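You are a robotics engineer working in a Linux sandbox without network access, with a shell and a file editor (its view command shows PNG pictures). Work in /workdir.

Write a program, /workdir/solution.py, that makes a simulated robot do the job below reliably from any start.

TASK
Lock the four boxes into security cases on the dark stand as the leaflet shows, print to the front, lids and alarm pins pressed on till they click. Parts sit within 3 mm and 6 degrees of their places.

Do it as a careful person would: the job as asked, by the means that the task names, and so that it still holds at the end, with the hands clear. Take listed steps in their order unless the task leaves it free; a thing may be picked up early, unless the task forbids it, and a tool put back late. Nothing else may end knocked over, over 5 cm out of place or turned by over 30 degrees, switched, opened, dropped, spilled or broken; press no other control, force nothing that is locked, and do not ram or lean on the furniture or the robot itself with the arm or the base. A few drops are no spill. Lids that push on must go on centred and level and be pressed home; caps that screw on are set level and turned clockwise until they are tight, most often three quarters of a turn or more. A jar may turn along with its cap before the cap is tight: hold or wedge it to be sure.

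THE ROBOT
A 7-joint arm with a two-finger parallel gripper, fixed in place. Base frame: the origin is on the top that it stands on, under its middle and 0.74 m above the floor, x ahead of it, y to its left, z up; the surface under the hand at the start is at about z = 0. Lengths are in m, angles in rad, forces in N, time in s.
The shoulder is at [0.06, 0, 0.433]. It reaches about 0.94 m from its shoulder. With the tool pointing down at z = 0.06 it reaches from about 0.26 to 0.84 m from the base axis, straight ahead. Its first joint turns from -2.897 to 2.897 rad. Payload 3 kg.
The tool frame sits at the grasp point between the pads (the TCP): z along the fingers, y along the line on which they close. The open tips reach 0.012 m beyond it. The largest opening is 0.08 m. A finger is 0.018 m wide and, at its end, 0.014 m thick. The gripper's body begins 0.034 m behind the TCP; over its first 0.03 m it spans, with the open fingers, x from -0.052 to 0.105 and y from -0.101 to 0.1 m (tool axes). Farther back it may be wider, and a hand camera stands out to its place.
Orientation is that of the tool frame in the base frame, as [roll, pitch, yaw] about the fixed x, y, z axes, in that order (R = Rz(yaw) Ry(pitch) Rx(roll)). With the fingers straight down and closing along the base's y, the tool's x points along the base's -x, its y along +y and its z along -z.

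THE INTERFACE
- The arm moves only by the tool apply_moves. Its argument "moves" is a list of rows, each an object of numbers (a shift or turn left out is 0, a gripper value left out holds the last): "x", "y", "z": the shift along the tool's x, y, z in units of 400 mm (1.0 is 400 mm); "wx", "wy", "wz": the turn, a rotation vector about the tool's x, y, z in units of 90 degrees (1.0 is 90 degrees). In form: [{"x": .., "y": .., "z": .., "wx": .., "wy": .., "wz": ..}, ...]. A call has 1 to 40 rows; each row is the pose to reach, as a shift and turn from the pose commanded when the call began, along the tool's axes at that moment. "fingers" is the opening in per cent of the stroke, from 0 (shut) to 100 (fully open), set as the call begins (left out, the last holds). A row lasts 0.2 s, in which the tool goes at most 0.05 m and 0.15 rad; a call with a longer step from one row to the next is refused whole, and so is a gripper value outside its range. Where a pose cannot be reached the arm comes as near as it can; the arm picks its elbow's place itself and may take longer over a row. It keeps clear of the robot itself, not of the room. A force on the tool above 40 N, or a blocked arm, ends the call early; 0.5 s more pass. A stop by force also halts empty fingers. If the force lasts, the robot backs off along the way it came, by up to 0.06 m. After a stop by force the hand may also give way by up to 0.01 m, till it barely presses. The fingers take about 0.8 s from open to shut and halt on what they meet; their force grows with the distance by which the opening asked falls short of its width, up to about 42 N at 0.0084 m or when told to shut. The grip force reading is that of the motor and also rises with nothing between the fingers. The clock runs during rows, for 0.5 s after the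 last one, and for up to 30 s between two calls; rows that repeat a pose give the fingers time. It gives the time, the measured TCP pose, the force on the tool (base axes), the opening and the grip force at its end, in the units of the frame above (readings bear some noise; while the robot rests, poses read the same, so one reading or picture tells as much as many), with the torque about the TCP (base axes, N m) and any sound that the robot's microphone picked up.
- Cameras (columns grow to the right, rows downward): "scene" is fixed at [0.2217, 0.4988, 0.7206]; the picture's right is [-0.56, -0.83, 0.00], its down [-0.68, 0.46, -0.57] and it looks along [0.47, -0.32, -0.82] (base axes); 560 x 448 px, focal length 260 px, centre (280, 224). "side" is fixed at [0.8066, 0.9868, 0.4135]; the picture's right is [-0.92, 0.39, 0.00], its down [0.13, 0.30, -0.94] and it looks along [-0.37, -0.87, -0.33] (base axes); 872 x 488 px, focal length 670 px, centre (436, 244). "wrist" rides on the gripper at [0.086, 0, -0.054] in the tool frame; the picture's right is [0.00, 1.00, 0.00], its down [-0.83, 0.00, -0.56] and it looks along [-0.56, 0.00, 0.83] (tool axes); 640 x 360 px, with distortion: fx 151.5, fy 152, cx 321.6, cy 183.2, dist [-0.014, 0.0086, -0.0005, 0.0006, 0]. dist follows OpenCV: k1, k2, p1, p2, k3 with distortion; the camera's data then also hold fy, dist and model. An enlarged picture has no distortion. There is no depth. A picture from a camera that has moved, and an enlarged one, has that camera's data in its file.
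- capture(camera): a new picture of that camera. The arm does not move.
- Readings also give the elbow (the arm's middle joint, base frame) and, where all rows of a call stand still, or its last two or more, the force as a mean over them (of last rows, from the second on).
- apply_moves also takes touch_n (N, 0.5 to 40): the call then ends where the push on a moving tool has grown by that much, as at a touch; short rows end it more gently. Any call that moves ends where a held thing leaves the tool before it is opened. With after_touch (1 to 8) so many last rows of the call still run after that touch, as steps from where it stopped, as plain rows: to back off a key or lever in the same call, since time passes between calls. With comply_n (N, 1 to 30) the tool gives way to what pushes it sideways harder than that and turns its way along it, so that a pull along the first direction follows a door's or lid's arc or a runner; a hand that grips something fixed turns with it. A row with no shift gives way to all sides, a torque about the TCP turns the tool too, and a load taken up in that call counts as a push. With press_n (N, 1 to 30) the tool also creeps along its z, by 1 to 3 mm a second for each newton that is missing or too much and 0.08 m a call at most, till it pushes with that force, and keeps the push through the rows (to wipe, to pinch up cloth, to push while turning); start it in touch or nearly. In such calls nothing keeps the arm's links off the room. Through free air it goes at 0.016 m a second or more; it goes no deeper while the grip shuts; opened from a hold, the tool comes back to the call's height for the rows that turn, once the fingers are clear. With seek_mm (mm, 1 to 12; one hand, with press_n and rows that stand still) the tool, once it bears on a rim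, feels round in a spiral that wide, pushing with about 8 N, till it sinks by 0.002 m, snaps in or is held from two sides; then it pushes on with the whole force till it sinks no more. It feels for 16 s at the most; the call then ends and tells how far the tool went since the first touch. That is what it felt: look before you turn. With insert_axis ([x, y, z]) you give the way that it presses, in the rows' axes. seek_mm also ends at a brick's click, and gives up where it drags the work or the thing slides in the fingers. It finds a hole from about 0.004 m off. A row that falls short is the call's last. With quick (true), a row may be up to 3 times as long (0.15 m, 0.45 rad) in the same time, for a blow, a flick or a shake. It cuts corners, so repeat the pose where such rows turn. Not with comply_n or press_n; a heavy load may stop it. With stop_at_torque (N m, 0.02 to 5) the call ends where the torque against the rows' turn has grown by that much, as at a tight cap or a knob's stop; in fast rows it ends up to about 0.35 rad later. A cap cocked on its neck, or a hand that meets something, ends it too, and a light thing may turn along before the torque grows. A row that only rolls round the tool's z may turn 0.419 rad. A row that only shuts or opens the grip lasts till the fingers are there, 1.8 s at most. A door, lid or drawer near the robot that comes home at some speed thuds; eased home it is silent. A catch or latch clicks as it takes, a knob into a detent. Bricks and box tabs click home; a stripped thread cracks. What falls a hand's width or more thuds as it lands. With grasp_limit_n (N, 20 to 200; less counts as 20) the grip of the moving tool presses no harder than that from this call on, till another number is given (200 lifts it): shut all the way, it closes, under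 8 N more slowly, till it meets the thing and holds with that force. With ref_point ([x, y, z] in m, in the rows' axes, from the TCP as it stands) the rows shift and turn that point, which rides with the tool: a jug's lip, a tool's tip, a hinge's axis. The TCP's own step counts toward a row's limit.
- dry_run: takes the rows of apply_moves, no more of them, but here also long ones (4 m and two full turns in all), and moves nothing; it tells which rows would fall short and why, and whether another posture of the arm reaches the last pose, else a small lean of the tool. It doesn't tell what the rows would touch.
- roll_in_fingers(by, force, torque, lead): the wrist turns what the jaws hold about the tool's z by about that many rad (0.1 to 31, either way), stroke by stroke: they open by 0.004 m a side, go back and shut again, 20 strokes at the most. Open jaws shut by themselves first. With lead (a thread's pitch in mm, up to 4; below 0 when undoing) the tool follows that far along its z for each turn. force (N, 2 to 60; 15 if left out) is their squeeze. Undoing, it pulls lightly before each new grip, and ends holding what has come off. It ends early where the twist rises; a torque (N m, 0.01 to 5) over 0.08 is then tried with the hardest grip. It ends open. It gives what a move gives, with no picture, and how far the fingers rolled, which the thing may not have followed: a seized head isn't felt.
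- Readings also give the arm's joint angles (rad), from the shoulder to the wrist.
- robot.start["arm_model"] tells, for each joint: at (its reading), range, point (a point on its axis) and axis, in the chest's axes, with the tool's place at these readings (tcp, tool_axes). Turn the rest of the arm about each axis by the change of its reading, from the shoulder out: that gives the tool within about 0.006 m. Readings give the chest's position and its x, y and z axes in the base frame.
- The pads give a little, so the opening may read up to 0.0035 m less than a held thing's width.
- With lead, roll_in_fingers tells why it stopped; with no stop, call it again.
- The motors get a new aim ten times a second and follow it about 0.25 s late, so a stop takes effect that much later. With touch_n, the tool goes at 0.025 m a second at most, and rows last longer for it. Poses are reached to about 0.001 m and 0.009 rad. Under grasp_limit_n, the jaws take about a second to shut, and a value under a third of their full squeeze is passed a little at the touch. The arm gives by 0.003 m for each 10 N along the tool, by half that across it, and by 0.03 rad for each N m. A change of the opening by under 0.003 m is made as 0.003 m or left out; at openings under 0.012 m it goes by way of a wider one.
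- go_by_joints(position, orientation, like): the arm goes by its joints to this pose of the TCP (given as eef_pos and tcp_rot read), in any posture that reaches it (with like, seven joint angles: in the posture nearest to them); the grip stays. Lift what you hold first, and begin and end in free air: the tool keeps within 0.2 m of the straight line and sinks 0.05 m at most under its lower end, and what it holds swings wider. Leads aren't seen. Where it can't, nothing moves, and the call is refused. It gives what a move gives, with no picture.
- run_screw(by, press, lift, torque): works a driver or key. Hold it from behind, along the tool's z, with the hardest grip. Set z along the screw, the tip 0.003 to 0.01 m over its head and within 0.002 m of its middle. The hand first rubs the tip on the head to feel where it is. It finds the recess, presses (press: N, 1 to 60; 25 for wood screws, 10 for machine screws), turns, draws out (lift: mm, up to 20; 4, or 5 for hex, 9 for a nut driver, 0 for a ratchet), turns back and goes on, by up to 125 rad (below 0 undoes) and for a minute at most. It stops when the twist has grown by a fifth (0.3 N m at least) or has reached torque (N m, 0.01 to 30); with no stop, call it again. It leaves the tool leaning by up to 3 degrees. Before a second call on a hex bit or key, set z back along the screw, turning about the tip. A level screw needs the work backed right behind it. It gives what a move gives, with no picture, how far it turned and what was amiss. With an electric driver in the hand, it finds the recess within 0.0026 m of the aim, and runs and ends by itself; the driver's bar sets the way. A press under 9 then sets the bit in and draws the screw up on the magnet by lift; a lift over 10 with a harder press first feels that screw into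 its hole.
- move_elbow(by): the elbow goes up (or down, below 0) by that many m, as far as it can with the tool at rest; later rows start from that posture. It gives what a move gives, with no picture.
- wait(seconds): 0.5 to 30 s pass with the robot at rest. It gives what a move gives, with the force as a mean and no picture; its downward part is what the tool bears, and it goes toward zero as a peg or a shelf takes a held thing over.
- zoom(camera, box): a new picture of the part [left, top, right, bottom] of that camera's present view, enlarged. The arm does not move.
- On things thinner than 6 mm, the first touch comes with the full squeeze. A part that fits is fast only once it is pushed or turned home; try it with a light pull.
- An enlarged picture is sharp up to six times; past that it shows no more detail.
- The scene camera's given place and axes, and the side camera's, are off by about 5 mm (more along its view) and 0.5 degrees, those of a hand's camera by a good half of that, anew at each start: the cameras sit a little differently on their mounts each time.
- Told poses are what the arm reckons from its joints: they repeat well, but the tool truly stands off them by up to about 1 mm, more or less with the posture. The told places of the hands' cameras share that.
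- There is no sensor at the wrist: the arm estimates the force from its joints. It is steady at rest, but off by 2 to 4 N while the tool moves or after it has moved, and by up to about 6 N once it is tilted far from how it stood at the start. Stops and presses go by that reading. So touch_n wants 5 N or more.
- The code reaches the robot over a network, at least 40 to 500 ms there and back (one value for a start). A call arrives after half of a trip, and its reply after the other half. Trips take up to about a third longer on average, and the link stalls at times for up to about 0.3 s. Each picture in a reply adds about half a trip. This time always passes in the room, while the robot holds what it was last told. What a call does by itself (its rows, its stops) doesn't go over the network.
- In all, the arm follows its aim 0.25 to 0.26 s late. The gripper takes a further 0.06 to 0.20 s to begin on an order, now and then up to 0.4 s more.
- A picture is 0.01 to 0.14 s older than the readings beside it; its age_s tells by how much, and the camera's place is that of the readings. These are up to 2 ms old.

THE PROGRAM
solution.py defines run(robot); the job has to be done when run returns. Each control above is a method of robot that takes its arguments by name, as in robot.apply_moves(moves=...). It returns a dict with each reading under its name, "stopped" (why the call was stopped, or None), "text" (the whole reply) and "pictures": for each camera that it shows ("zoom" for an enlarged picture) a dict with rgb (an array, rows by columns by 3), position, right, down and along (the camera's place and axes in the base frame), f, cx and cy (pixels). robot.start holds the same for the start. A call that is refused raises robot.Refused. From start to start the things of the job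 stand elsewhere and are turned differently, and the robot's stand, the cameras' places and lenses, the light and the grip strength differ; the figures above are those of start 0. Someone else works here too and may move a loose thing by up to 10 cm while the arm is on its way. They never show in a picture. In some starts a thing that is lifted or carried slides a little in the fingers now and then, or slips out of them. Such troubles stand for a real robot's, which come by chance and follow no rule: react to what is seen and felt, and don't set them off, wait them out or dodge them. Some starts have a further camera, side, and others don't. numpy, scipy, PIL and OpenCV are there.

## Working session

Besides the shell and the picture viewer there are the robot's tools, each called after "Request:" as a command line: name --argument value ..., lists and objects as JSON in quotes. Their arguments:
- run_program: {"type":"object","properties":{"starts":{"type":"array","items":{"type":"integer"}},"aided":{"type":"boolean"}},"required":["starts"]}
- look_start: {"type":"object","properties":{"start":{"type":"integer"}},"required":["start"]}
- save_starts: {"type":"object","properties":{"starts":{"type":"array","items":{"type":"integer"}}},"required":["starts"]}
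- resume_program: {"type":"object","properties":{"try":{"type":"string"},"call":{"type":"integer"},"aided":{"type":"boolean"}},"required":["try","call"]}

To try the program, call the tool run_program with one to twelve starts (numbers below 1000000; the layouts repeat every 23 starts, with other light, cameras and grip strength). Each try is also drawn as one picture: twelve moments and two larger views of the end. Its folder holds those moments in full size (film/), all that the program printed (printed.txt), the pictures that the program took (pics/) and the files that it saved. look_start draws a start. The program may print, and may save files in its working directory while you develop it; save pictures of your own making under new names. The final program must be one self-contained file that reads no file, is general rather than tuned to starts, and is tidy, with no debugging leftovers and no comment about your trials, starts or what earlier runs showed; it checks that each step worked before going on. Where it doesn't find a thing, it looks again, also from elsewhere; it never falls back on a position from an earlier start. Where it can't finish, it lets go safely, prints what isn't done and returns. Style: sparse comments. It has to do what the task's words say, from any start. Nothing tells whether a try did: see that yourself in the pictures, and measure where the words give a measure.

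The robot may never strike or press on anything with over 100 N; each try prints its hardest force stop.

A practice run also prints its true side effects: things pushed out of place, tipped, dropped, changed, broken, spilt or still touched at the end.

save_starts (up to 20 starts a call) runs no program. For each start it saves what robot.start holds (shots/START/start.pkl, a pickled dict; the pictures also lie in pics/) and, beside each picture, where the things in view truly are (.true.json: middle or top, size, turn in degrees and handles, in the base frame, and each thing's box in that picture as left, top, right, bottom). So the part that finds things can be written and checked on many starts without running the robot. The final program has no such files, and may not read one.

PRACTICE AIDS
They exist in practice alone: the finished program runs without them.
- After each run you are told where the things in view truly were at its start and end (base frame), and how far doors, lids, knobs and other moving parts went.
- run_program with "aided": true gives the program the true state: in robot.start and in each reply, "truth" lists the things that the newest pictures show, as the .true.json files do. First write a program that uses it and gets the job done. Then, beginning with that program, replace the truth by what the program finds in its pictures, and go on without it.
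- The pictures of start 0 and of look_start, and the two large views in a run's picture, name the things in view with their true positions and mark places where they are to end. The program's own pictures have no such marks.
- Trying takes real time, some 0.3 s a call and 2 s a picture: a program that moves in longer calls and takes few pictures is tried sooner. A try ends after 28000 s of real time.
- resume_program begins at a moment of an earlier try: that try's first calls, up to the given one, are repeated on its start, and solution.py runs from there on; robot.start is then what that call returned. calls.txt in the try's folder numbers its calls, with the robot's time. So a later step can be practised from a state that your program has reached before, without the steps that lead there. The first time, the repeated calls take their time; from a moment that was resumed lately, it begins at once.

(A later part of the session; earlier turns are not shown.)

```bash
cd /workdir && ls && wc -l src/*.py && cat runs/018_start63/log.txt | head -40; ls runs/018_start63 runs/018_start63/pics
```

```text
bak
dev
pics
runs
shots
solution.py
src
start0
tmp
  130 src/p1_geometry.py
  171 src/p2_things.py
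  134 src/p3_arm.py
   83 src/p4_grips.py
  174 src/p5_sight.py
  173 src/p6_hunt.py
  170 src/p7_motion.py
  328 src/p8_scene.py
  404 src/p9_job.py
 1767 total
  #1 t3 n4 z320.0   [ 0.6  0.5  0.1 -0.  -0.   0. ] F [-1. -1. -2.] w80.0
  see[None] stand 0.81 [-0.5  1.6  1.8 -1.3 -0.  30.1] f210 [209.6 476.5   1.8] -88.5
  see[None] stand 0.54 [  0.5  -1.1   1.8   1.1   0.4 -41.1] f210 [209.1 476.6   1.8] 91.8
  see[None] stand 0.42 [  1.2   0.2   0.2  -0.1   0.2 -38.3] f210 [379.6 457.2   0.2] 96.9
  see[None] stand 0.74 [ 0.4 -2.6  0.   0.2 -0.9 34.6] f152 [209.4 475.6   0. ] -88.3
  see[None] stand 0.45 [ -2.7  -1.2  -0.4   0.   -0.2 -16.8] f152 [367.1 442.8  -0.4] -96.2
  see[None] stand 0.51 [ -0.2   1.6   0.   -0.3   0.2 -29.2] f152 [210.4 475.7   0. ] 92.5
  see[None] stand 0.81 [-1.7 -0.8 -0.5  1.  -1.3 40.8] f619 [207.2 477.7  -0.5] -87.9
  see[None] stand 0.54 [  6.7   1.7   0.4  -3.7   1.4 -37.3] f619 [205.9 478.6   0.4] 92.0
  see[None] stand 0.40 [  2.3  -5.6  -0.3   0.3  -1.6 -63.6] f619 [205.1 511.2  -0.3] 95.5
  see[None] box tray 0.63 [-0.8  1.   1.5  0.  -0.9 -1.9] f210 [285.  192.8   1.5] -90.4
  see[None] box tray 0.23 [-0.9  0.8  0.1 -0.5 -0.2 -0.3] f210 [376.7 433.1   0.1] -80.3
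  see[None] box tray 0.40 [ 0.6 -1.   0.1 -0.2  0.8 11.9] f210 [ 73.1 192.6   0.1] 89.9
  see[None] box tray 0.20 [-3.5  0.1 -0.3 -0.4 -0.9  9. ] f152 [400.1 455.5  -0.3] -89.8
  see[None] box tray 0.15 [-4.2  2.9 -0.1 -0.6  0.  18. ] f152 [ 77.4 707.6  -0.1] 95.2
  see[None] box tray 0.17 [  2.    5.6   1.    0.    0.5 -16. ] f152 [241.1 469.    1. ] -101.2
  see[None] box tray 0.58 [ 1.3 -1.5 -1.7 -4.4 -0.1  9.4] f619 [286.5 194.8  -1.7] -89.7
  see[None] box tray 0.21 [ -2.9   5.1   2.8  -2.3   1.5 -45.1] f619 [203.2 492.8   2.8] 91.6
  see[None] box tray 0.10 [ 0.6  0.3 -0.4 -0.3 -2.  36.1] f619 [ 71.7 216.6  -0.4] 91.2
  see[None] case tray 0.31 [  0.3  -3.5   0.4   2.2  -0.5 -48.4] f210 [380.5 447.5   0.4] -88.1
  see[None] case tray 0.17 [  4.    0.2  -0.2   0.9   0.7 -60.2] f210 [383.5 456.   -0.2] 90.7
  see[None] case tray 0.13 [-0.9  0.1 -0.1 -0.1  0.  44.4] f210 [224.2 468.8  -0.1] -92.7
  see[None] case tray 0.02 [  8.6  -4.7   0.3   0.9   1.7 -18.4] f152 [216.8 492.5   0.3] 88.1
  see[None] case tray 0.07 [-2.8  0.8 -1.3 -0.3 -0.4  3.2] f152 [633.5 193.5  -1.3] -15.3
  see[None] case tray 0.06 [-2.2  9.6 -1.1  0.1  0.2  0. ] f152 [218.6 481.1  -1.1] 94.2
  see[None] case tray 0.38 [-0.6  9.7 -0.4 -1.  -1.6 34.9] f619 [ -38.3 -471.4   -0.4] -88.3
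  see[None] case tray 0.21 [-2.3 -0.8 -0.9  0.2  0.7 12.1] f619 [ -40.9 -669.8   -0.9] -84.6
  see[None] case tray 0.13 [-7.4 10.3  0.4 -0.1 -0.3  3.4] f619 [369.6 444.8   0.4] 89.4
  see[None] lid tray 0.69 [  0.8  -0.4   1.6   0.2  -0.3 -33.6] f210 [379.7 447.2   1.6] -87.2
  see[None] lid tray 0.29 [-0.4 -0.3  0.3  0.1  0.1 24.9] f210 [380.3 447.6   0.3] 95.6
  see[None] lid tray 0.30 [-1.3  0.5  0.1 -0.2  0.  19.5] f210 [272.6 177.3   0.1] -94.1
  see[None] lid tray 0.50 [  0.5  -2.7  -0.5   0.4   0.1 -20.6] f152 [381.4 447.2  -0.5] -86.5
  see[None] lid tray 0.32 [-1.2  0.6 -0.3  0.2  0.4 13. ] f152 [391.6 450.8  -0.3] 99.9
  see[None] lid tray 0.27 [  0.4   0.6  -0.   -0.1  -0.7 -48.2] f152 [215.4 484.4  -0. ] 86.4
  see[None] lid tray 0.69 [ -0.9   1.3  -0.9  -0.1   0.7 -25.3] f619 [377.2 449.   -0.9] -86.7
  see[None] lid tray 0.34 [ 3.8  3.9 -1.1 -0.4  0.9  4. ] f619 [375.9 455.5  -1.1] 94.4
  see[None] lid tray 0.28 [ 1.7  4.1 -0.9  0.5 -0.4  0.3] f619 [228.  133.8  -0.9] 89.2
PRINT not found: case tray
  #2 t34 n6 z420.0   [-0.1  0.1  0.2 -0.   0.   0. ] F [ 0. -1. -3.] w80.0
PRINT Not in place: 2 x wide case, 2 x tall case, 2 x tall box, 2 x wide box, 2 x wide lid, 2 x tall lid, 4 x pin.
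runs/018_start63:
calls.txt
film
film.png
log.txt
pics
printed.txt
rec.pkl
solution.py
states.pkl

runs/018_start63/pics:
000_scene.json
000_scene.png
000_side.json
000_side.png
000_wrist.json
000_wrist.png
```

```bash
cd /workdir && cat src/p1_geometry.py src/p2_things.py src/p3_arm.py
```

```text
"""Locks the four boxes into security cases: cases, boxes, lids, pins, in the leaflet's order.

Things are found by fitting their edges in the pictures. In each thing's own frame x points to
the right as seen from the front, y to the back and z up. Lengths are in m.
"""
import contextlib
import itertools

import cv2
import numpy as np
from scipy.spatial.transform import Rotation

X, Y, Z = np.eye(3)


class Trouble(Exception):
    """A step that did not work."""


class NoWay(Trouble):
    """A place that the arm cannot get to."""


# ---------------------------------------------------------------- geometry

def frame(shift=(0, 0, 0), turn=(0, 0, 0)):
    shift, turn = np.broadcast_arrays(np.asarray(shift, float), np.asarray(turn, float))
    T = np.zeros(shift.shape[:-1] + (4, 4))
    T[..., :3, :3] = Rotation.from_rotvec(turn.reshape(-1, 3).copy()).as_matrix().reshape(T[..., :3, :3].shape)
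    T[..., :3, 3], T[..., 3, 3] = shift, 1
    return T


def axes(x, y, z, origin):
    T = np.zeros(np.shape(x)[:-1] + (4, 4))
    T[..., :3, :] = np.stack(np.broadcast_arrays(x, y, z, origin), -1)
    T[..., 3, 3] = 1
    return T


def inv(T):
    return np.linalg.inv(T)


def place(T, points):
    return points @ np.swapaxes(T[..., :3, :3], -1, -2) + (T[:3, 3] if T.ndim == 2 else T[..., None, :3, 3])


def raised(T, height):
    return frame(np.multiply.outer(height, Z)) @ T


def turn_of(T):
    return Rotation.from_matrix(T[:3, :3]).as_rotvec()


def yaw_of(T):
    return np.arctan2(T[1, 0] - T[0, 1], T[0, 0] + T[1, 1])


def apart(A, B):
    """Distance and angle between two poses."""
    return np.linalg.norm(A[:3, 3] - B[:3, 3]), np.linalg.norm(turn_of(inv(A) @ B))


def dot(a, b):
    return (a * b).sum(-1)


def unit(v):
    return v / np.maximum(np.linalg.norm(v, axis=-1, keepdims=True), 1e-12)


class Blocks:
    """Oriented boxes, each a centre frame and half sizes."""

    def __init__(self, T, half):
        self.T, self.half = T, half

    @staticmethod
    def of(*bounds):
        b = np.reshape(bounds, (-1, 3, 2)).astype(float)
        return Blocks(frame(b.mean(2)), (b[..., 1] - b[..., 0]) / 2)

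    @staticmethod
    def join(many):
        many = [Blocks.of(), *many]
        return Blocks(np.concatenate([b.T for b in many]), np.concatenate([b.half for b in many]))

    def at(self, T):
        return Blocks(T[..., None, :, :] @ self.T, self.half)

    def corners(self):
        return place(self.T, self.half[:, None] * np.array(list(itertools.product((-1, 1), repeat=3)))).reshape(-1, 3)

    def near(self, points, reach):
        keep = self.distances(points.reshape(-1, 3)).min(0) < reach
        return Blocks(self.T[keep], self.half[keep])

    def distances(self, points):
        """Signed distance of each point (..., 3) from each box."""
        local = np.einsum('...ni,...nij->...nj', points[..., None, :] - self.T[..., :3, 3], self.T[..., :3, :3])
        out = np.abs(local) - self.half
        return np.linalg.norm(np.maximum(out, 0), axis=-1) + np.minimum(out.max(-1), 0)

    def gap(self, other):
        """Least gap between these boxes (in any number of poses) and the others, by separating axes."""
        M = inv(self.T)[..., None, :, :] @ other.T
        R, t = M[..., :3, :3], M[..., :3, 3, None]
        Q, a, b = np.abs(R), self.half[..., None, :, None], other.half[:, None, :]
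        p, q = [1, 2, 0], [2, 0, 1]
        own = (np.abs(t) - a)[..., 0] - (Q * b).sum(-1)
        theirs = np.abs((R * t).sum(-2)) - (Q * a).sum(-2) - other.half
        crossed = (np.abs(t[..., q, :] * R[..., p, :] - t[..., p, :] * R[..., q, :])
                   - a[..., p, :] * Q[..., q, :] - a[..., q, :] * Q[..., p, :]
                   - b[..., p] * Q[..., q] - b[..., q] * Q[..., p])
        crossed = np.where(Q < .99, crossed / np.sqrt(np.maximum(1 - Q ** 2, .01)), -1)
        gaps = np.maximum(np.maximum(own, theirs).max(-1), crossed.max((-1, -2)))
        return gaps.min((-1, -2), initial=1)

    def hide(self, eye, points, slack=.0003):
        """Which points lie behind a box as seen from the eye."""
        back = inv(self.T)
        start = place(back, eye[None])
        way = place(back, points) - start
        way[np.abs(way) < 1e-9] = 1e-9
        half = self.half[:, None] - slack
        t0, t1 = (-half - start) / way, (half - start) / way
        enter, leave = np.minimum(t0, t1).max(-1), np.maximum(t0, t1).min(-1)
        return ((enter < leave) & (enter < 1) & (leave > 0)).any(0)


# ---------------------------------------------------------------- the things

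WALL, FLOOR, TAB, TAB_HALF, HOLE_OUT, CAP, PLUG = .003, .004, .022, .01, .011, .014, .007
STAND_TOP, POCKET_FLOOR = .026, .008
HEAD, HEAD_RADIUS, SHANK, SHANK_RADIUS = .0155, .0094, .0315, .0022
HALVES = {'tall': (.025, .02, .102), 'wide': (.041, .017, .07)}
ROWS, COLUMNS = {'wide': -.04, 'tall': .04}, (-.07, .055)


def ring(x0, x1, y0, y1, z):
    corners = [(x0, y0, z), (x1, y0, z), (x1, y1, z), (x0, y1, z)]
    return list(zip(corners, corners[1:] + corners[:1]))


def uprights(x0, x1, y0, y1, z0, z1):
    return [((x, y, z0), (x, y, z1)) for x in (x0, x1) for y in (y0, y1)]


def cuboid(*b):
    return ring(*b[:5]) + ring(*b[:4], b[5]) + uprights(*b)


def circle(x, z, radius, n=16):
    a = np.linspace(0, 2 * np.pi, n + 1)
    points = np.c_[x + radius * np.cos(a) / np.cos(np.pi / n), radius * np.sin(a) / np.cos(np.pi / n), z + 0 * a]
    return list(zip(points, points[1:]))


class Kind:
    """A shape: edges that show, solids that hide, and a hull to keep clear of.

    Parts also have zones to grip (bounds, closing axes, depths of the fingertips), rests (directions that
    may point up when they are set down, best first), and some have rounds (cylinders whose outlines show),
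    a hue (degrees, least saturation), or pale patches of print.
    """

    def __init__(self, name, edges, solids, hull=None, zones=(), rests=(), rounds=(), hue=None, patches=None):
        self.name, self.zones, self.rests, self.rounds, self.hue, self.patches = name, zones, rests, rounds, hue, patches
        self.edges = np.reshape(edges, (-1, 2, 3)).astype(float)
        self.tops = self.edges[self.edges[..., 2].min(1) > self.edges[..., 2].max(initial=0) - (.0035 if rounds else .002)]
        self.solids = solids if isinstance(solids, Blocks) else Blocks.of(*solids)
        self.hull = Blocks.of(*hull) if hull else self.solids

    @staticmethod
    def group(members):
        """One shape made of (kind, pose) pairs."""
        whole = Kind(members[0][0].name, np.concatenate([place(T, kind.edges) for kind, T in members]),
                     Blocks.join([kind.solids.at(T) for kind, T in members]))
        whole.tops = np.concatenate([place(T, kind.tops) for kind, T in members])
        return whole


def case_kind(size):
    a, b, h = HALVES[size]
    block, body = (a, a + TAB, -TAB_HALF, TAB_HALF, h - TAB, h - .0002), (-a, a, -b, b, 0, h)
    bar, u, v = .0033, a + .0003, b + .0003
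    rim = [(-u, u, -v, bar - v), (-u, u, v - bar, v), (-u, bar - u, -v, v), (u - bar, u, -v, v)]
    posts = [(x, x + bar, y, y + bar, 0, h - WALL) for x in (-u, u - bar) for y in (-v, v - bar)]
    edges = cuboid(*block) + circle(a + HOLE_OUT, h, .0046) + [e for p in posts for e in uprights(*p)]
    for z in (h, h - WALL):
        edges += ring(-u, u, -v, v, z) + ring(bar - u, u - bar, bar - v, v - bar, z)
    dips = (.016, .012, .0095)
    zones = [(body, (0, 1, 2), dips), ((-a,) + block[1:], (0,), dips)]
    return Kind(size + ' case', edges, [block] + posts + [r + (h - WALL, h) for r in rim], [body, block], zones, (Z, X, Y, -Y))


def box_kind(size):
    a, b, h = np.array(HALVES[size]) - (.0045, .0045, .013)
    u, v = a - .0003, b - (.0005 if size == 'wide' else .0002)
    body, seen = (-a, a, -b, b, 0, h), (-u, u, -v, v, .0003, h - .0003)
    hue, *lines = {'tall': ((268, .15), (.012, .06, .0665), (.0165, .0495, .0565), (.01, .0165, .0215)),
                   'wide': ((212, .3), (.0295, .0395, .047), (.0185, .0275, .0355), (.017, .0085, .016))}[size]
    patches = Blocks.of(*[(-w, w, -b - .002, .002 - b, z0, z1) for w, z0, z1 in lines], (-.016, .016, b - .002, b + .002, .007, .025))
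    return Kind(size + ' box', cuboid(*seen), [seen], [body], [(body, (0, 1, 2), (.012, .0095))], (Z, X, -X, Y, -Y), hue=hue, patches=patches)


def lid_kind(size):
    a, b, _ = HALVES[size]
    cap, tab = (-a, a, -b, b, 0, CAP), (a, a + TAB, -TAB_HALF, TAB_HALF, 0, CAP)
    seen = (.0005 - a, a - .0005, .0005 - b, b - .0005, .0004, CAP - .0004)
    plug = (WALL - a, a - WALL, WALL - b, b - WALL, -PLUG, 0)
    edges = cuboid(*seen) + cuboid(*tab) + cuboid(*plug) + circle(a + HOLE_OUT, CAP, .0048) + circle(a + HOLE_OUT, 0, .003)
    zones = [(cap, (1,), (.012,)), (tab, (1,), (.012,)), ((-a,) + tab[1:], (0,), (.012,)), (plug[:5] + (CAP,), (2,), (.012,))]
    return Kind(size + ' lid', edges, [seen, tab, plug], [cap, tab, plug], zones, (Z, X))


def drum(radius, z0, z1):
    a, b = radius * np.cos(np.pi / 16), radius * np.sin(np.pi / 16) + .0003
    return [Blocks.of((-a, a, -b, b, z0, z1)).at(frame(turn=k * np.pi / 8 * Z)) for k in range(8)]


def pin_kind():
    r, s, shoulder, flat = HEAD_RADIUS, SHANK_RADIUS, HEAD - .0032, .0061
    head, shank = (-r, r, -r, r, 0, HEAD), (-s, s, -s, s, -SHANK, 0)
    edges = circle(0, HEAD, flat) + circle(0, shoulder, r, 32) + circle(0, 0, r, 32)
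    zones = [(head, (1,), (.0135, .016)), (head, (2,), (.0062,)), (shank[:5] + (-.002,), (1,), (.008, .004))]
    return Kind('pin', edges, Blocks.join(drum(r, 0, shoulder) + drum(flat, 0, HEAD)), [head, shank], zones, (Z, X),
                [(r, 0, shoulder), (s, .002 - SHANK, 0)], hue=(0, .3))


def pocketed(slab, pockets):
    """The solids of a slab with rows of pockets (x0, x1, y0, y1, floor) in it."""
    x0, x1, y0, y1, _, top = slab
    solids, done = [(*slab[:5], pockets[0][4])], y0
    for row in sorted({p[2:4] for p in pockets}):
        cuts = [x0, *sorted(x for p in pockets if p[2:4] == row for x in p[:2]), x1]
        solids += [(x0, x1, done, row[0], 0, top)] + [(*cuts[k:k + 2], row[0] - .001, row[1] + .001, 0, top) for k in range(0, len(cuts), 2)]
        done = row[1]
    return solids + [(x0, x1, done, y1, 0, top)]


def stand_kind():
    slab = (-.13, .13, -.075, .075, 0, STAND_TOP)
    edges, pockets = cuboid(*slab)[4:], []
    for (size, y), x in itertools.product(ROWS.items(), COLUMNS):
        a, b = HALVES[size][0] + .00275, HALVES[size][1] + .00275
        pockets.append((x - a, x + a, y - b, y + b, POCKET_FLOOR))
        edges += ring(*pockets[-1][:4], STAND_TOP) + ring(x - a + .002, x + a - .002, y - b + .002, y + b - .002, STAND_TOP - .003)
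    return Kind('stand', edges, pocketed(slab, pockets), [slab])


def tray_kind(name, slabs, parts):
    pockets = []
    for part, (x, y, _) in parts[:4]:
        a, b = part.hull.half[0, :2] + (-.0015 if part in LIDS.values() else .0025)
        pockets.append((x - a, x + a, y - b, y + b, .004))
    edges = [e for s in slabs for e in ring(*s[:4], s[5])] + [e for p in pockets for e in ring(*p[:4], slabs[0][5])]
    tray = Kind(name, edges, pocketed(slabs[0], pockets) + slabs[1:], slabs)
    tray.tops, tray.parts = tray.edges[:4 * len(slabs)], parts
    return tray


def leaflet_kind():
    lean = frame(turn=1.075 * X)
    board = Blocks.of((-.21, .21, 0, .3, -.004, 0)).at(lean)
    leaflet = Kind('leaflet', place(lean, np.array(ring(-.21, .21, 0, .3, 0))), board)
    leaflet.tops = leaflet.edges
    return leaflet


CASES, BOXES, LIDS = ({size: make(size) for size in HALVES} for make in (case_kind, box_kind, lid_kind))
PIN, STAND, LEAFLET = pin_kind(), stand_kind(), leaflet_kind()
TRAYS = [
    tray_kind('box tray', [(-.106, .106, -.082, .068, 0, .016), (-.106, .106, -.128, -.082, 0, .037)],
              [(BOXES[s], (x, y, .004)) for s, y in ROWS.items() for x in (-.05, .05)]
              + [(PIN, (x, -.105, .037)) for x in (-.075, -.025, .025, .075)]),
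    tray_kind('case tray', [(-.119, .119, -.07, .07, 0, .016)],
              [(CASES[s], (x, y, .004)) for s, y in ROWS.items() for x in (-.0735, .0515)]),
    tray_kind('lid tray', [(-.12, .12, -.065, .065, 0, .012)],
              [(LIDS[s], (x, y, .012)) for s, y in ROWS.items() for x in (-.0735, .0515)]),
]


class Thing:
    """Something on the table, with its pose and the thing that it sits in."""

    def __init__(self, kind, T, seat=None):
        self.kind, self.T, self.seat = kind, T, seat
        self.fitted = self.lost = self.stray = False
        self.troubles, self.bad_grips = 0, []

    def within(self, other):
        return self is other or (self.seat is not None and self.seat.within(other))

    def middle(self):
        return place(self.T, self.kind.hull.T[0, :3, 3])

    def root(self):
        return self if self.seat is None else self.seat.root()


# ---------------------------------------------------------------- the arm's shape

SHOULDER = np.array([.06, 0, .433])
UPPER, KNEE, FORE, WRIST, REACH = .316, .0825, .384, .088, .207
LIMITS = np.array([[-2.862, 2.862], [-1.727, 1.727], [-2.862, 2.862], [.55, 3.036],
                   [-2.862, 2.862], [-.575, 3.124], [-3.647, 2.076]])
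BATCH = 200
TIP, PAD_BACK, PAD_HALF, STROKE = .012, -.0045, .009, .08
CAMERA = frame((.092, 0, -.064), -.597 * Y)
STALK = frame((.056, 0, -.081), -.42 * Y)
HAND = Blocks.join([
    Blocks.of((-.019, .019, -.103, .103, -.06, -.034), (-.023, .023, -.103, .106, -.125, -.06),
              (-.032, .032, -.045, .045, -.11, -.075), (-.053, -.03, -.017, .017, -.081, -.043),
              (-.04, .04, -.09, .045, -.14, -.108)),
    Blocks.of((-.013, .013, -.013, .013, -.013, .013)).at(CAMERA),
    Blocks.of((-.035, .035, -.005, .005, -.005, .005)).at(STALK)])
HAND_FRONT = Blocks(HAND.T[:2], HAND.half[:2])
TABLE = Blocks.of((-2, 2, -2, 2, -.1, 0))
MOUNT = Blocks.of((-.2, .14, -.125, .22, 0, .1), (-.09, .125, -.095, .095, .1, .115), (-.19, -.11, .13, .21, 0, 1.2))
# The arm keeps a little farther from its own plate and trunk than their true size.
PLATE = Blocks(MOUNT.T, MOUNT.half + .01)
CEILING = Blocks.of((-2, 2, -2, 2, .86, 1))
WALLS = Blocks.of((-2, 2, 0, .5, 0, 1), (-2, 2, -.15, .5, .66, 1))
TRUNK = np.array([[.06, 0, z, r] for z, r in ((.12, .084), (.16, .081), (.2, .076), (.24, .072), (.28, .07),
                                              (.32, .07), (.36, .066), (.4, .06))] + [[0, 0, .13, .1]])


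def fingers(width):
    """The two fingers at the given openings, in the tool frame."""
    part = Blocks.of((-PAD_HALF, PAD_HALF, 0, .0145, PAD_BACK, TIP), (-.0105, .0105, .008, .021, -.018, PAD_BACK),
                     (-.0105, .0105, .012, .027, -.034, -.018))
    side = frame(np.multiply.outer(width, Y / 2))[..., None, :, :] @ part.T
    return Blocks(np.concatenate([side, frame(turn=np.pi * Z) @ side], -3), np.tile(part.half, (2, 1)))


def forward(q):
    """Tool pose, balls round the outer links and balls round the shoulder, for joint angles (..., 7)."""
    c, s = np.cos(q)[..., None], np.sin(q)[..., None]
    c, s = np.moveaxis(c, -2, 0), np.moveaxis(s, -2, 0)
    a2 = c[0] * Y - s[0] * X
    a3 = s[1] * (c[0] * X + s[0] * Y) + c[1] * Z
    a4 = c[2] * a2 + s[2] * np.cross(a3, a2)
    ahead = np.cross(a4, a3)
    a5 = c[3] * a3 + s[3] * ahead
    a6 = c[4] * a4 + s[4] * np.cross(a5, a4)
    across = np.cross(a6, a5)
    z, out = c[5] * a5 + s[5] * across, s[5] * a5 - c[5] * across
    x = -c[6] * out - s[6] * np.cross(z, out)
    elbow = SHOULDER + UPPER * a3 + KNEE * ahead
    wrist = elbow + FORE * a5 - KNEE * np.cross(a4, a5)
    flange = wrist + WRIST * out

    def balls(*items):
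        return np.stack([np.concatenate([p, np.full(p.shape[:-1] + (1,), r)], -1) for p, r in items], -2)

    outer = balls((wrist, .05), (wrist + .075 * a6, .05), (wrist - .08 * a5 + .085 * a6, .044),
                  (wrist - .15 * a5 + .07 * a6, .035), (wrist - .23 * a5, .058), (wrist + .045 * out, .05),
                  (flange - .045 * z, .045), (flange, .046), (flange + .055 * z, .046),
                  (elbow + .05 * a4, .06), (elbow - .05 * a4, .06), (SHOULDER + .19 * a3, .06))
    inner = balls((SHOULDER + .065 * a2, .06), (SHOULDER - .065 * a2, .06), (SHOULDER - .04 * a2 - .06 * Z, .06),
                  (SHOULDER + .04 * a2 + .06 * a3, .06))
    return axes(x, np.cross(z, x), z, flange + REACH * z), outer, inner


def postures(T, step=.16):
    """Joint angles (..., n, 7) along all self-motions that give the tool poses T; NaN where there are none."""
    last, bend, flip = (g.ravel() for g in np.meshgrid(np.arange(LIMITS[6, 0] + .1, LIMITS[6, 1], step), (1, -1), (1, -1)))
    x, y, z, tcp = (T[..., None, :3, k] for k in range(4))
    out = np.sin(last)[:, None] * y - np.cos(last)[:, None] * x
    span = tcp - REACH * z - WRIST * out - SHOULDER
    k0, k1 = UPPER * FORE - KNEE ** 2, KNEE * (UPPER + FORE)
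    with np.errstate(invalid='ignore'):
        q4 = np.arctan2(k1, k0) + np.arccos((dot(span, span) - UPPER ** 2 - FORE ** 2 - 2 * KNEE ** 2) / 2 / np.hypot(k0, k1))
        c4, s4 = np.cos(q4)[..., None], np.sin(q4)[..., None]
        along, aside = FORE + UPPER * c4 + KNEE * s4, KNEE * c4 - UPPER * s4 - KNEE
        q6 = np.arctan2(dot(span, out), dot(span, z)) + bend * np.arccos(along[..., 0] / np.hypot(dot(span, out), dot(span, z)))
        q6 = (q6 + 2) % (2 * np.pi) - 2
        a5 = np.cos(q6)[..., None] * z + np.sin(q6)[..., None] * out
        side = (span - along * a5) / aside
        a3, a4, a6 = c4 * a5 - s4 * side, np.cross(a5, side), np.cross(out, z)
        q1, q2 = np.arctan2(flip * a3[..., 1], flip * a3[..., 0]), flip * np.arccos(a3[..., 2])
    a2 = np.cos(q1)[..., None] * Y - np.sin(q1)[..., None] * X
    q3 = np.arctan2(dot(np.cross(a2, a4), a3), dot(a2, a4))
    q5 = np.arctan2(dot(np.cross(a4, a6), a5), dot(a4, a6))
    return np.stack([q1, q2, q3, q4, q5, q6, last + 0 * q1], -1)


def track(T, q):
    """The posture for the tool pose T that the arm comes to from q with the least motion, or None."""
    for _ in range(25):
        poses = forward(q + 1e-5 * np.eye(8, 7, -1))[0]
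        errors = np.c_[(T - poses)[:, :3, 3], .3 * Rotation.from_matrix((T @ inv(poses))[:, :3, :3]).as_rotvec()]
        if np.linalg.norm(errors[0]) < 1e-4:
            return q
        J = (errors[0] - errors[1:]).T / 1e-5
        give = J * (np.minimum(q - LIMITS[:, 0], LIMITS[:, 1] - q) / .1).clip(.02, 1)
        q = (q + give.T @ np.linalg.solve(J @ give.T + 1e-4 * np.eye(6), errors[0])).clip(*LIMITS.T)
    return None


def arm_gaps(q, room):
    """Gap between the arm's links and the room, and between hand or forearm and the robot's own trunk."""
    T, outer, inner = forward(q)
    to_room = (room.distances(outer[..., :3]) - outer[..., 3:]).min((-1, -2), initial=1)
    trunk = np.concatenate([np.broadcast_to(TRUNK, q.shape[:-1] + TRUNK.shape), inner], -2)
    fore = outer[..., :9, None, :]
    links = np.linalg.norm(fore[..., :3] - trunk[..., None, :, :3], axis=-1) - fore[..., 3] - trunk[..., None, :, 3]
    hand = Blocks.join([HAND, fingers(.03)]).distances(place(inv(T), trunk[..., :3])) - trunk[..., 3:]
    return to_room, np.minimum(links.min((-1, -2)), hand.min((-1, -2)))


def squeeze(gap, least, ample):
    """Cost of a tight gap: 0 when ample, 1 at the least that is allowed, infinite below."""
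    return np.where(gap >= least, (np.maximum(ample - gap, 0) / (ample - least)) ** 2, np.inf)


def best_posture(T, room):
    """For runs of tool poses (n, m, 4, 4): the cost and the joint angles of the easiest posture along each."""
    if len(T) > BATCH:
        return tuple(map(np.concatenate, zip(*[best_posture(T[k:k + BATCH], room) for k in range(0, len(T), BATCH)])))
    q = postures(T)
    slack = np.nan_to_num(np.minimum(q - LIMITS[:, 0], LIMITS[:, 1] - q), nan=-1)
    cost = 1.5 * squeeze(slack, .03, np.array([.4, .3, .4, .2, .5, .35, .4])).sum(-1)
    cost += np.nan_to_num(q ** 2) @ [.01, 0, .1, 0, .1, 0, 0]
    cost = cost.max(1) + .15 * (swing := np.nan_to_num(np.ptp(q, axis=1)).max(-1)) ** 2 + 2 * swing ** 4
    rank = np.argsort(cost, 1)[:, :14]
    cost, q = np.take_along_axis(cost, rank, 1), np.take_along_axis(np.swapaxes(q, 1, 2), rank[..., None, None], 1)
    fine = np.isfinite(cost)
    to_room, to_self = arm_gaps(q[fine], room)
    cost[fine] += (squeeze(to_room, .01, .04) + squeeze(to_self, .012, .04)).max(1)
    pick, rows = cost.argmin(1), np.arange(len(cost))
    return cost[rows, pick], q[rows, pick]
```

```bash
cd /workdir && cat src/p4_grips.py src/p5_sight.py
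```

```text
# ---------------------------------------------------------------- choosing a grip

def face_grips(kind, bounds, closing, dips, face):
    """Tool poses, widths and costs for fingers that reach over one face of a zone."""
    low, high = np.reshape(bounds, (3, 2)).T
    size, across, topmost = high - low, np.cross(closing, face), face[2] > .5
    room = max(np.abs(across) @ size / 2 - PAD_HALF, 0)
    offsets = np.linspace(-room, room, 2 * int(room / (.008 if topmost else .016) + .6) + 1) if room > .004 else [0]
    tilts = np.radians(np.arange(-56, 57, 7) if topmost else np.arange(-54, 55, 9))
    middle, width = (low + high) / 2 + face * size / 2, closing @ size
    for side, tilt, offset, dip in itertools.product((1, -1), tilts, offsets, dips):
        z, y = np.sin(tilt) * across - np.cos(tilt) * face, side * closing
        tcp = middle + offset * across + (TIP * np.cos(tilt) + PAD_HALF * abs(np.sin(tilt)) - dip) * face
        x = np.cross(y, z)
        cost = ((dips[0] - dip) * 60 + max(width - .06, 0) * 40 + .3 * (not topmost)
                + (.15 * (1 - x[0]) if kind is not PIN else 1. * (dips[0] < .01)))
        if kind.hue:
            # How a box or pin leans in the fingers shows only if the camera sees one of its sides.
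            eye = place(axes(x, y, z, tcp), CAMERA[:3, 3]) - (low + high) / 2
            cost += 1.5 * (1 - np.clip((np.abs(eye) - size / 2)[:2].max() / np.linalg.norm(eye) / .3, 0, 1)) ** 2
        yield axes(x, y, z, tcp), width, cost


class Grips:
    """Ways to set the hand on a part: tool poses in the part's frame, with width, opening and cost."""

    def __init__(self, kind, found, play):
        self.kind = kind
        self.T, self.width, self.cost = (np.array(column) for column in zip(*found))
        self.opening = np.minimum(self.width + play, STROKE)

    @staticmethod
    def holding(kind):
        faces = (Z, X, -Z) if kind is PIN else (Z, X, Y, -X, -Y, -Z)
        found = [grip for bounds, closings, dips in kind.zones for k in closings for face in faces
                 if not face[k] and bounds[2 * k + 1] - bounds[2 * k] < STROKE - .006
                 for grip in face_grips(kind, bounds, np.eye(3)[k], dips, face)]
        T, width, _ = (np.array(column) for column in zip(*found))
        own = np.minimum(fingers(width + .002).at(T).gap(kind.hull) + .004, HAND.at(T).gap(kind.hull))
        return Grips(kind, itertools.compress(found, own > .004), .012)

    @staticmethod
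    def pressing(kind):
        """Shut fingertips on the middle of the part's top."""
        top, found = 2 * kind.hull.half[0, 2] * Z, []
        for yaw, tilt in itertools.product(np.arange(24) * np.pi / 12, np.radians(np.arange(-42, 43, 7))):
            T = frame(turn=yaw * Z) @ frame(turn=(np.pi + tilt) * Y)
            T[:3, 3] = top - place(T, np.array([PAD_HALF * np.sign(round(-T[2, 0], 3)), 0, TIP]))
            found.append((T, 0, 0))
        return Grips(kind, found, 0)

    def rate(self, T, rise, room, most, handicap=0, count=3000):
        """For each grip that costs under the most: its cost on the part at T, the tool's pose and the posture."""
        spins = 1 if self.kind is not PIN or not self.width.any() else 18 if most < 1.5 and T[2, 2] > .99 else 40
        tools = (T @ frame(turn=np.outer(np.arange(spins), 2 * np.pi / spins * Z)))[None] @ self.T[:, None]
        tilt = np.arccos(np.clip(-tools[..., 2, 2], -1, 1))
        lever = np.cross(tools[..., :3, 3] - place(T, self.kind.hull.T[0, :3, 3]), tools[..., :3, 1])[..., 2]
        cost = (tilt ** 2 + (lever / .05) ** 2 + 3 * np.maximum(-tools[..., 2, 0] - .3, 0)) / 2 + squeeze(1.15 - tilt, 0, .15)
        prior, q = (self.cost + handicap)[:, None] + cost, np.zeros(cost.shape + (7,))

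        def cheapest(n):
            cost[(cost + prior >= most) | (cost + prior > np.sort(cost + prior, None)[:n][-1])] = np.inf
            return np.isfinite(cost)

        if (tried := cheapest(4 * count)).any():
            cost[tried] += hand_cost(tools[tried], self.opening[tried.nonzero()[0]], room)
        if (tried := cheapest(count)).any():
            extra, run = best_posture(raised(tools[tried][:, None], np.array([0, rise])), room)
            overhung = np.isinf(hand_cost(raised(tools[tried], .025), self.opening[tried.nonzero()[0]], room))
            cost[tried], q[tried] = np.where(overhung, np.inf, cost[tried] + extra), run[:, 0]
        best = np.arange(len(cost)), cost.argmin(1)
        return cost[best], tools[best], q[best]


def hand_cost(T, opening, room):
    """Cost of the hand's nearness to the room, for tool poses T."""
    if len(T) > BATCH:
        return np.concatenate([hand_cost(T[k:k + BATCH], opening[k:k + BATCH], room) for k in range(0, len(T), BATCH)])
    body = HAND.at(T).gap(room.near(T[..., :3, 3], .19))
    tips = fingers(opening).at(T).gap(room.near(T[..., :3, 3], .08))
    return squeeze(body, .003, .012) + .3 * squeeze(tips, .0008, .0015)


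# ---------------------------------------------------------------- fitting edges in pictures

class View:
    """An enlarged, hence undistorted, picture, with the pose of its camera and where the hand was."""

    def __init__(self, picture, correction=np.eye(4), hand=Blocks.of()):
        u, _, v = np.linalg.svd(np.c_[picture['right'], picture['down'], picture['along']])
        self.T = axes(*(u @ v).T, picture['position']) @ correction
        self.rgb, self.f, self.hand = picture['rgb'], picture['f'], hand
        self.centre = np.array([picture['cx'], picture['cy']]) - .5
        self.image = cv2.GaussianBlur(np.sqrt(self.rgb.astype(np.float32) + 12), (0, 0), .9)
        self.field, self.noise = edge_field(self.image)

    def pixels(self, local):
        return self.centre + self.f * local[..., :2] / np.maximum(local[..., 2:], 1e-3)

    def project(self, T, points):
        return self.pixels(place(inv(self.T) @ T, points))

    def holds(self, uv, margin=4):
        return ((uv > margin) & (uv < np.array(self.rgb.shape[1::-1]) - 1 - margin)).all(-1)

    def edges_near(self, uv, along, reach):
        """The likeliest edge across each point: its offset in pixels, and a weight."""
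        normal, steps = along @ [[0, 1], [-1, 0]], np.arange(-reach - 1, reach + 1.01, .5)
        line = uv[:, None] + steps[:, None] * normal[:, None]
        profile = np.mean([read(self.image, line + k * along[:, None], cv2.INTER_CUBIC) for k in (-3, -1.5, 0, 1.5, 3)], 0)
        slope = np.linalg.norm(profile[:, 2:] - profile[:, :-2], axis=2) / self.noise
        before, at, after, steps = slope[:, :-2], slope[:, 1:-1], slope[:, 2:], steps[2:-2]
        merit = ((at >= after) & (at > before)) * at / (at + 4) * np.exp(-(steps / reach) ** 2)
        k = np.arange(len(uv)), merit.argmax(1)
        between = (before[k] - after[k]) / np.minimum(before[k] - 2 * at[k] + after[k], -1e-6) / 4
        return steps[k[1]] + between.clip(-.5, .5), normal, (merit[k] > 0) * at[k] ** 2 / (at[k] ** 2 + 9)


def read(image, uv, how=cv2.INTER_LINEAR):
    table = uv.reshape(len(uv), -1, 2).astype(np.float32)
    return cv2.remap(image, table, None, how, borderMode=cv2.BORDER_REPLICATE).reshape(uv.shape[:-1] + (-1,))


def edge_field(image):
    """Edge directions as vectors at the doubled angle, of a length up to 1, and the level of the grain."""
    gy, gx = np.gradient(image, axis=(0, 1))
    tensor = cv2.GaussianBlur(np.dstack([dot(gx, gx) - dot(gy, gy), 2 * dot(gx, gy), dot(gx, gx) + dot(gy, gy)]), (0, 0), .7)
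    noise = max(np.sqrt(np.quantile(tensor[..., 2], .35)), .012)
    return tensor[..., :2] / (tensor[..., 2:] + 9 * noise ** 2), noise


def doubled(along):
    return np.stack([along[..., 1] ** 2 - along[..., 0] ** 2, -2 * along[..., 0] * along[..., 1]], -1)


def dots(edges, step):
    """Points along edges, and the edges' directions there."""
    run = edges[:, 1] - edges[:, 0]
    counts = np.maximum(np.linalg.norm(run, axis=1) // step, 1).astype(int)
    which = np.repeat(np.arange(len(edges)), counts)
    return edges[which, 0] + run[which] * np.concatenate([(np.arange(n) + .5) / n for n in counts])[:, None], unit(run[which])


def outline(kind, eye):
    side = unit(np.cross(Z, eye))
    limbs = [[z * Z + r * s * side for z in ends] for r, *ends in kind.rounds for s in (1, -1)]
    return np.concatenate([kind.edges, np.reshape(limbs, (-1, 2, 3))])


class Sighting:
    """The edge points of a thing that a view should show."""

    def __init__(self, view, kind, T, hiders):
        eye = place(inv(T), view.T[:3, 3])
        self.step = max(.001, 4 * np.linalg.norm(eye) / view.f)
        points, ways = dots(outline(kind, eye), self.step)
        facing = ~kind.solids.hide(eye, points)
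        seen = facing & view.holds(view.project(T, points)) & ~hiders.hide(view.T[:3, 3], place(T, points))
        self.view, self.points, self.ways = view, points[seen], ways[seen]
        self.share = seen.sum() / facing.sum() if seen.sum() >= 12 else 0

    def trace(self, T):
        uv = self.view.project(T, self.points)
        return uv, unit(self.view.project(T, self.points + 1e-4 * self.ways) - uv)

    def score(self, T):
        """How well the picture's edges lie along the thing's: near 0 by chance, 1 at best."""
        if not self.share:
            return 0
        uv, along = self.trace(T)
        return dot(read(self.view.field, uv), doubled(along)).mean()


def adjust(sightings, poses, sigma, x, reaches=(3, 2, 1.5)):
    """Refines the parameters x, where poses(x) gives a pose for each sighting and sigma their prior spread."""
    for reach in reaches:
        rows = []
        nudged = [poses(x + dx) for dx in 1e-5 * np.eye(len(x))]
        for k, (s, T) in enumerate(zip(sightings, poses(x))):
            uv, along = s.trace(T)
            offset, normal, weight = s.view.edges_near(uv, along, reach)
            moved = s.view.project(np.array([n[k] for n in nudged]), s.points)
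            rows.append((dot(moved - uv, normal).T / 1e-5, offset, weight))
        J, offset, weight = map(np.concatenate, zip(*rows))
        step = np.zeros(len(x))
        for _ in range(6):
            w = weight / (1 + ((J @ step - offset) / (.3 * reach)) ** 2) / 2
            step = np.linalg.solve(J.T @ (J * w[:, None]) + np.diag(sigma ** -2), J.T @ (w * offset) - x / sigma ** 2)
        x = x + step
    return x


def locate(view, kind, T, spread, hiders, pivot=None):
    """Best pose of a thing near T, and its score; spread bounds the shifts and turns in the pivot's axes."""
    pivot, spread = T if pivot is None else pivot, np.array(spread)
    rest = inv(pivot) @ T

    def pose(x):
        return pivot @ frame(x[..., :3], x[..., 3:]) @ rest

    first = Sighting(view, kind, T, hiders)
    if not first.share:
        return T, 0
    thin = slice(None, None, len(first.points) // 250 + 1)
    points, (uv, along) = first.points[thin], (a[thin] for a in first.trace(T))
    travel = np.linalg.norm(view.project(pose(np.diag(spread)), points) - uv, axis=-1).mean(1)
    grain = next(g for g in 2.5 * 1.15 ** np.arange(40) if np.prod(2 * (travel // g) + 1) < 5000)
    grid = [np.arange(-n, n + 1) * s / (n + .5) for n, s in zip(travel // grain, spread)]
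    grid = np.stack(np.meshgrid(*grid), -1).reshape(-1, 6)
    field = cv2.GaussianBlur(view.field, (0, 0), .35 * grain)
    merit = dot(read(field, view.project(pose(grid), points)), doubled(along)).mean(1)
    found = []
    for _ in range(3):
        x = grid[merit.argmax()]
        merit[np.linalg.norm((grid - x) / spread * travel, axis=1) < 2.2 * grain] = -1
        sighting = Sighting(view, kind, pose(x), hiders)
        if sighting.share:
            x = adjust([sighting], lambda x: [pose(x)], spread / 2, x, (grain, 2, 1.5))
            found.append((pose(x), sighting.score(pose(x))))
    return max(found, key=lambda f: f[1], default=(T, 0))


def search(view, group, centre, radius, yaws, cell=.004):
    """Likely level poses of a group within the radius of the centre, best first."""
    points, ways = dots(group.tops, 2.5 * cell)
    points, ways = points[np.abs(ways[:, 2]) < .3], ways[np.abs(ways[:, 2]) < .3]
    n, rim = int(radius / cell), int(np.linalg.norm(points[:, :2], axis=1).max() / cell) + 2
    ticks = np.arange(-n - rim, n + rim + 1) * cell
    ground = np.stack(np.broadcast_arrays(ticks[None] + centre[0], ticks[:, None] + centre[1], 0), -1)
    image = cv2.GaussianBlur(view.image, (0, 0), max(.3 * view.f * cell / np.linalg.norm(view.T[:3, 3] - centre), .3))
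    levels, level_of = np.unique(np.round((points[:, 2] + centre[2]) / cell) * cell, return_inverse=True)
    fields = [edge_field(read(image, uv))[0] * view.holds(uv)[..., None]
              for uv in (view.project(np.eye(4), ground + level * Z) for level in levels)]
    found = []
    for yaw in yaws:
        T, total = frame(turn=yaw * Z), 0
        cells = np.round(place(T, points)[:, :2] / cell).astype(int) + rim
        for (i, j), way, level in zip(cells, doubled(place(T, ways)).astype(np.float32), level_of):
            total = total + fields[level][j:j + 2 * n + 1, i:i + 2 * n + 1] @ way
        j, i = np.unravel_index(total.argmax(), total.shape)
        found.append((total[j, i], frame(ground[j + rim, i + rim] + centre[2] * Z, yaw * Z)))
    best = []
    for _, T in sorted(found, key=lambda f: -f[0]):
        if all(apart(T, B)[0] > .015 or apart(T, B)[1] > .3 for B in best):
            best.append(T)
    return best[:3]


def finger_marks(width):
    """The edges of the pads that the hand camera sees, in the tool frame."""
    near, far, back, tip = .0094, -.0079, PAD_BACK, .0107
    marks = np.array([((near, .0093, -.0035), (near, .0093, .009)), ((near, .01425, -.0035), (near, .01425, .009)),
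                      ((near, .001, back), (near, .007, back)), ((far, .001, back), (far, .007, back)),
                      ((.008, .0081, back), (-.008, .0081, back)), ((near, .0098, tip), (near, .0132, tip))]) + width / 2 * Y
    return Kind('fingers', np.concatenate([marks, marks * (1, -1, 1)]), [])
```

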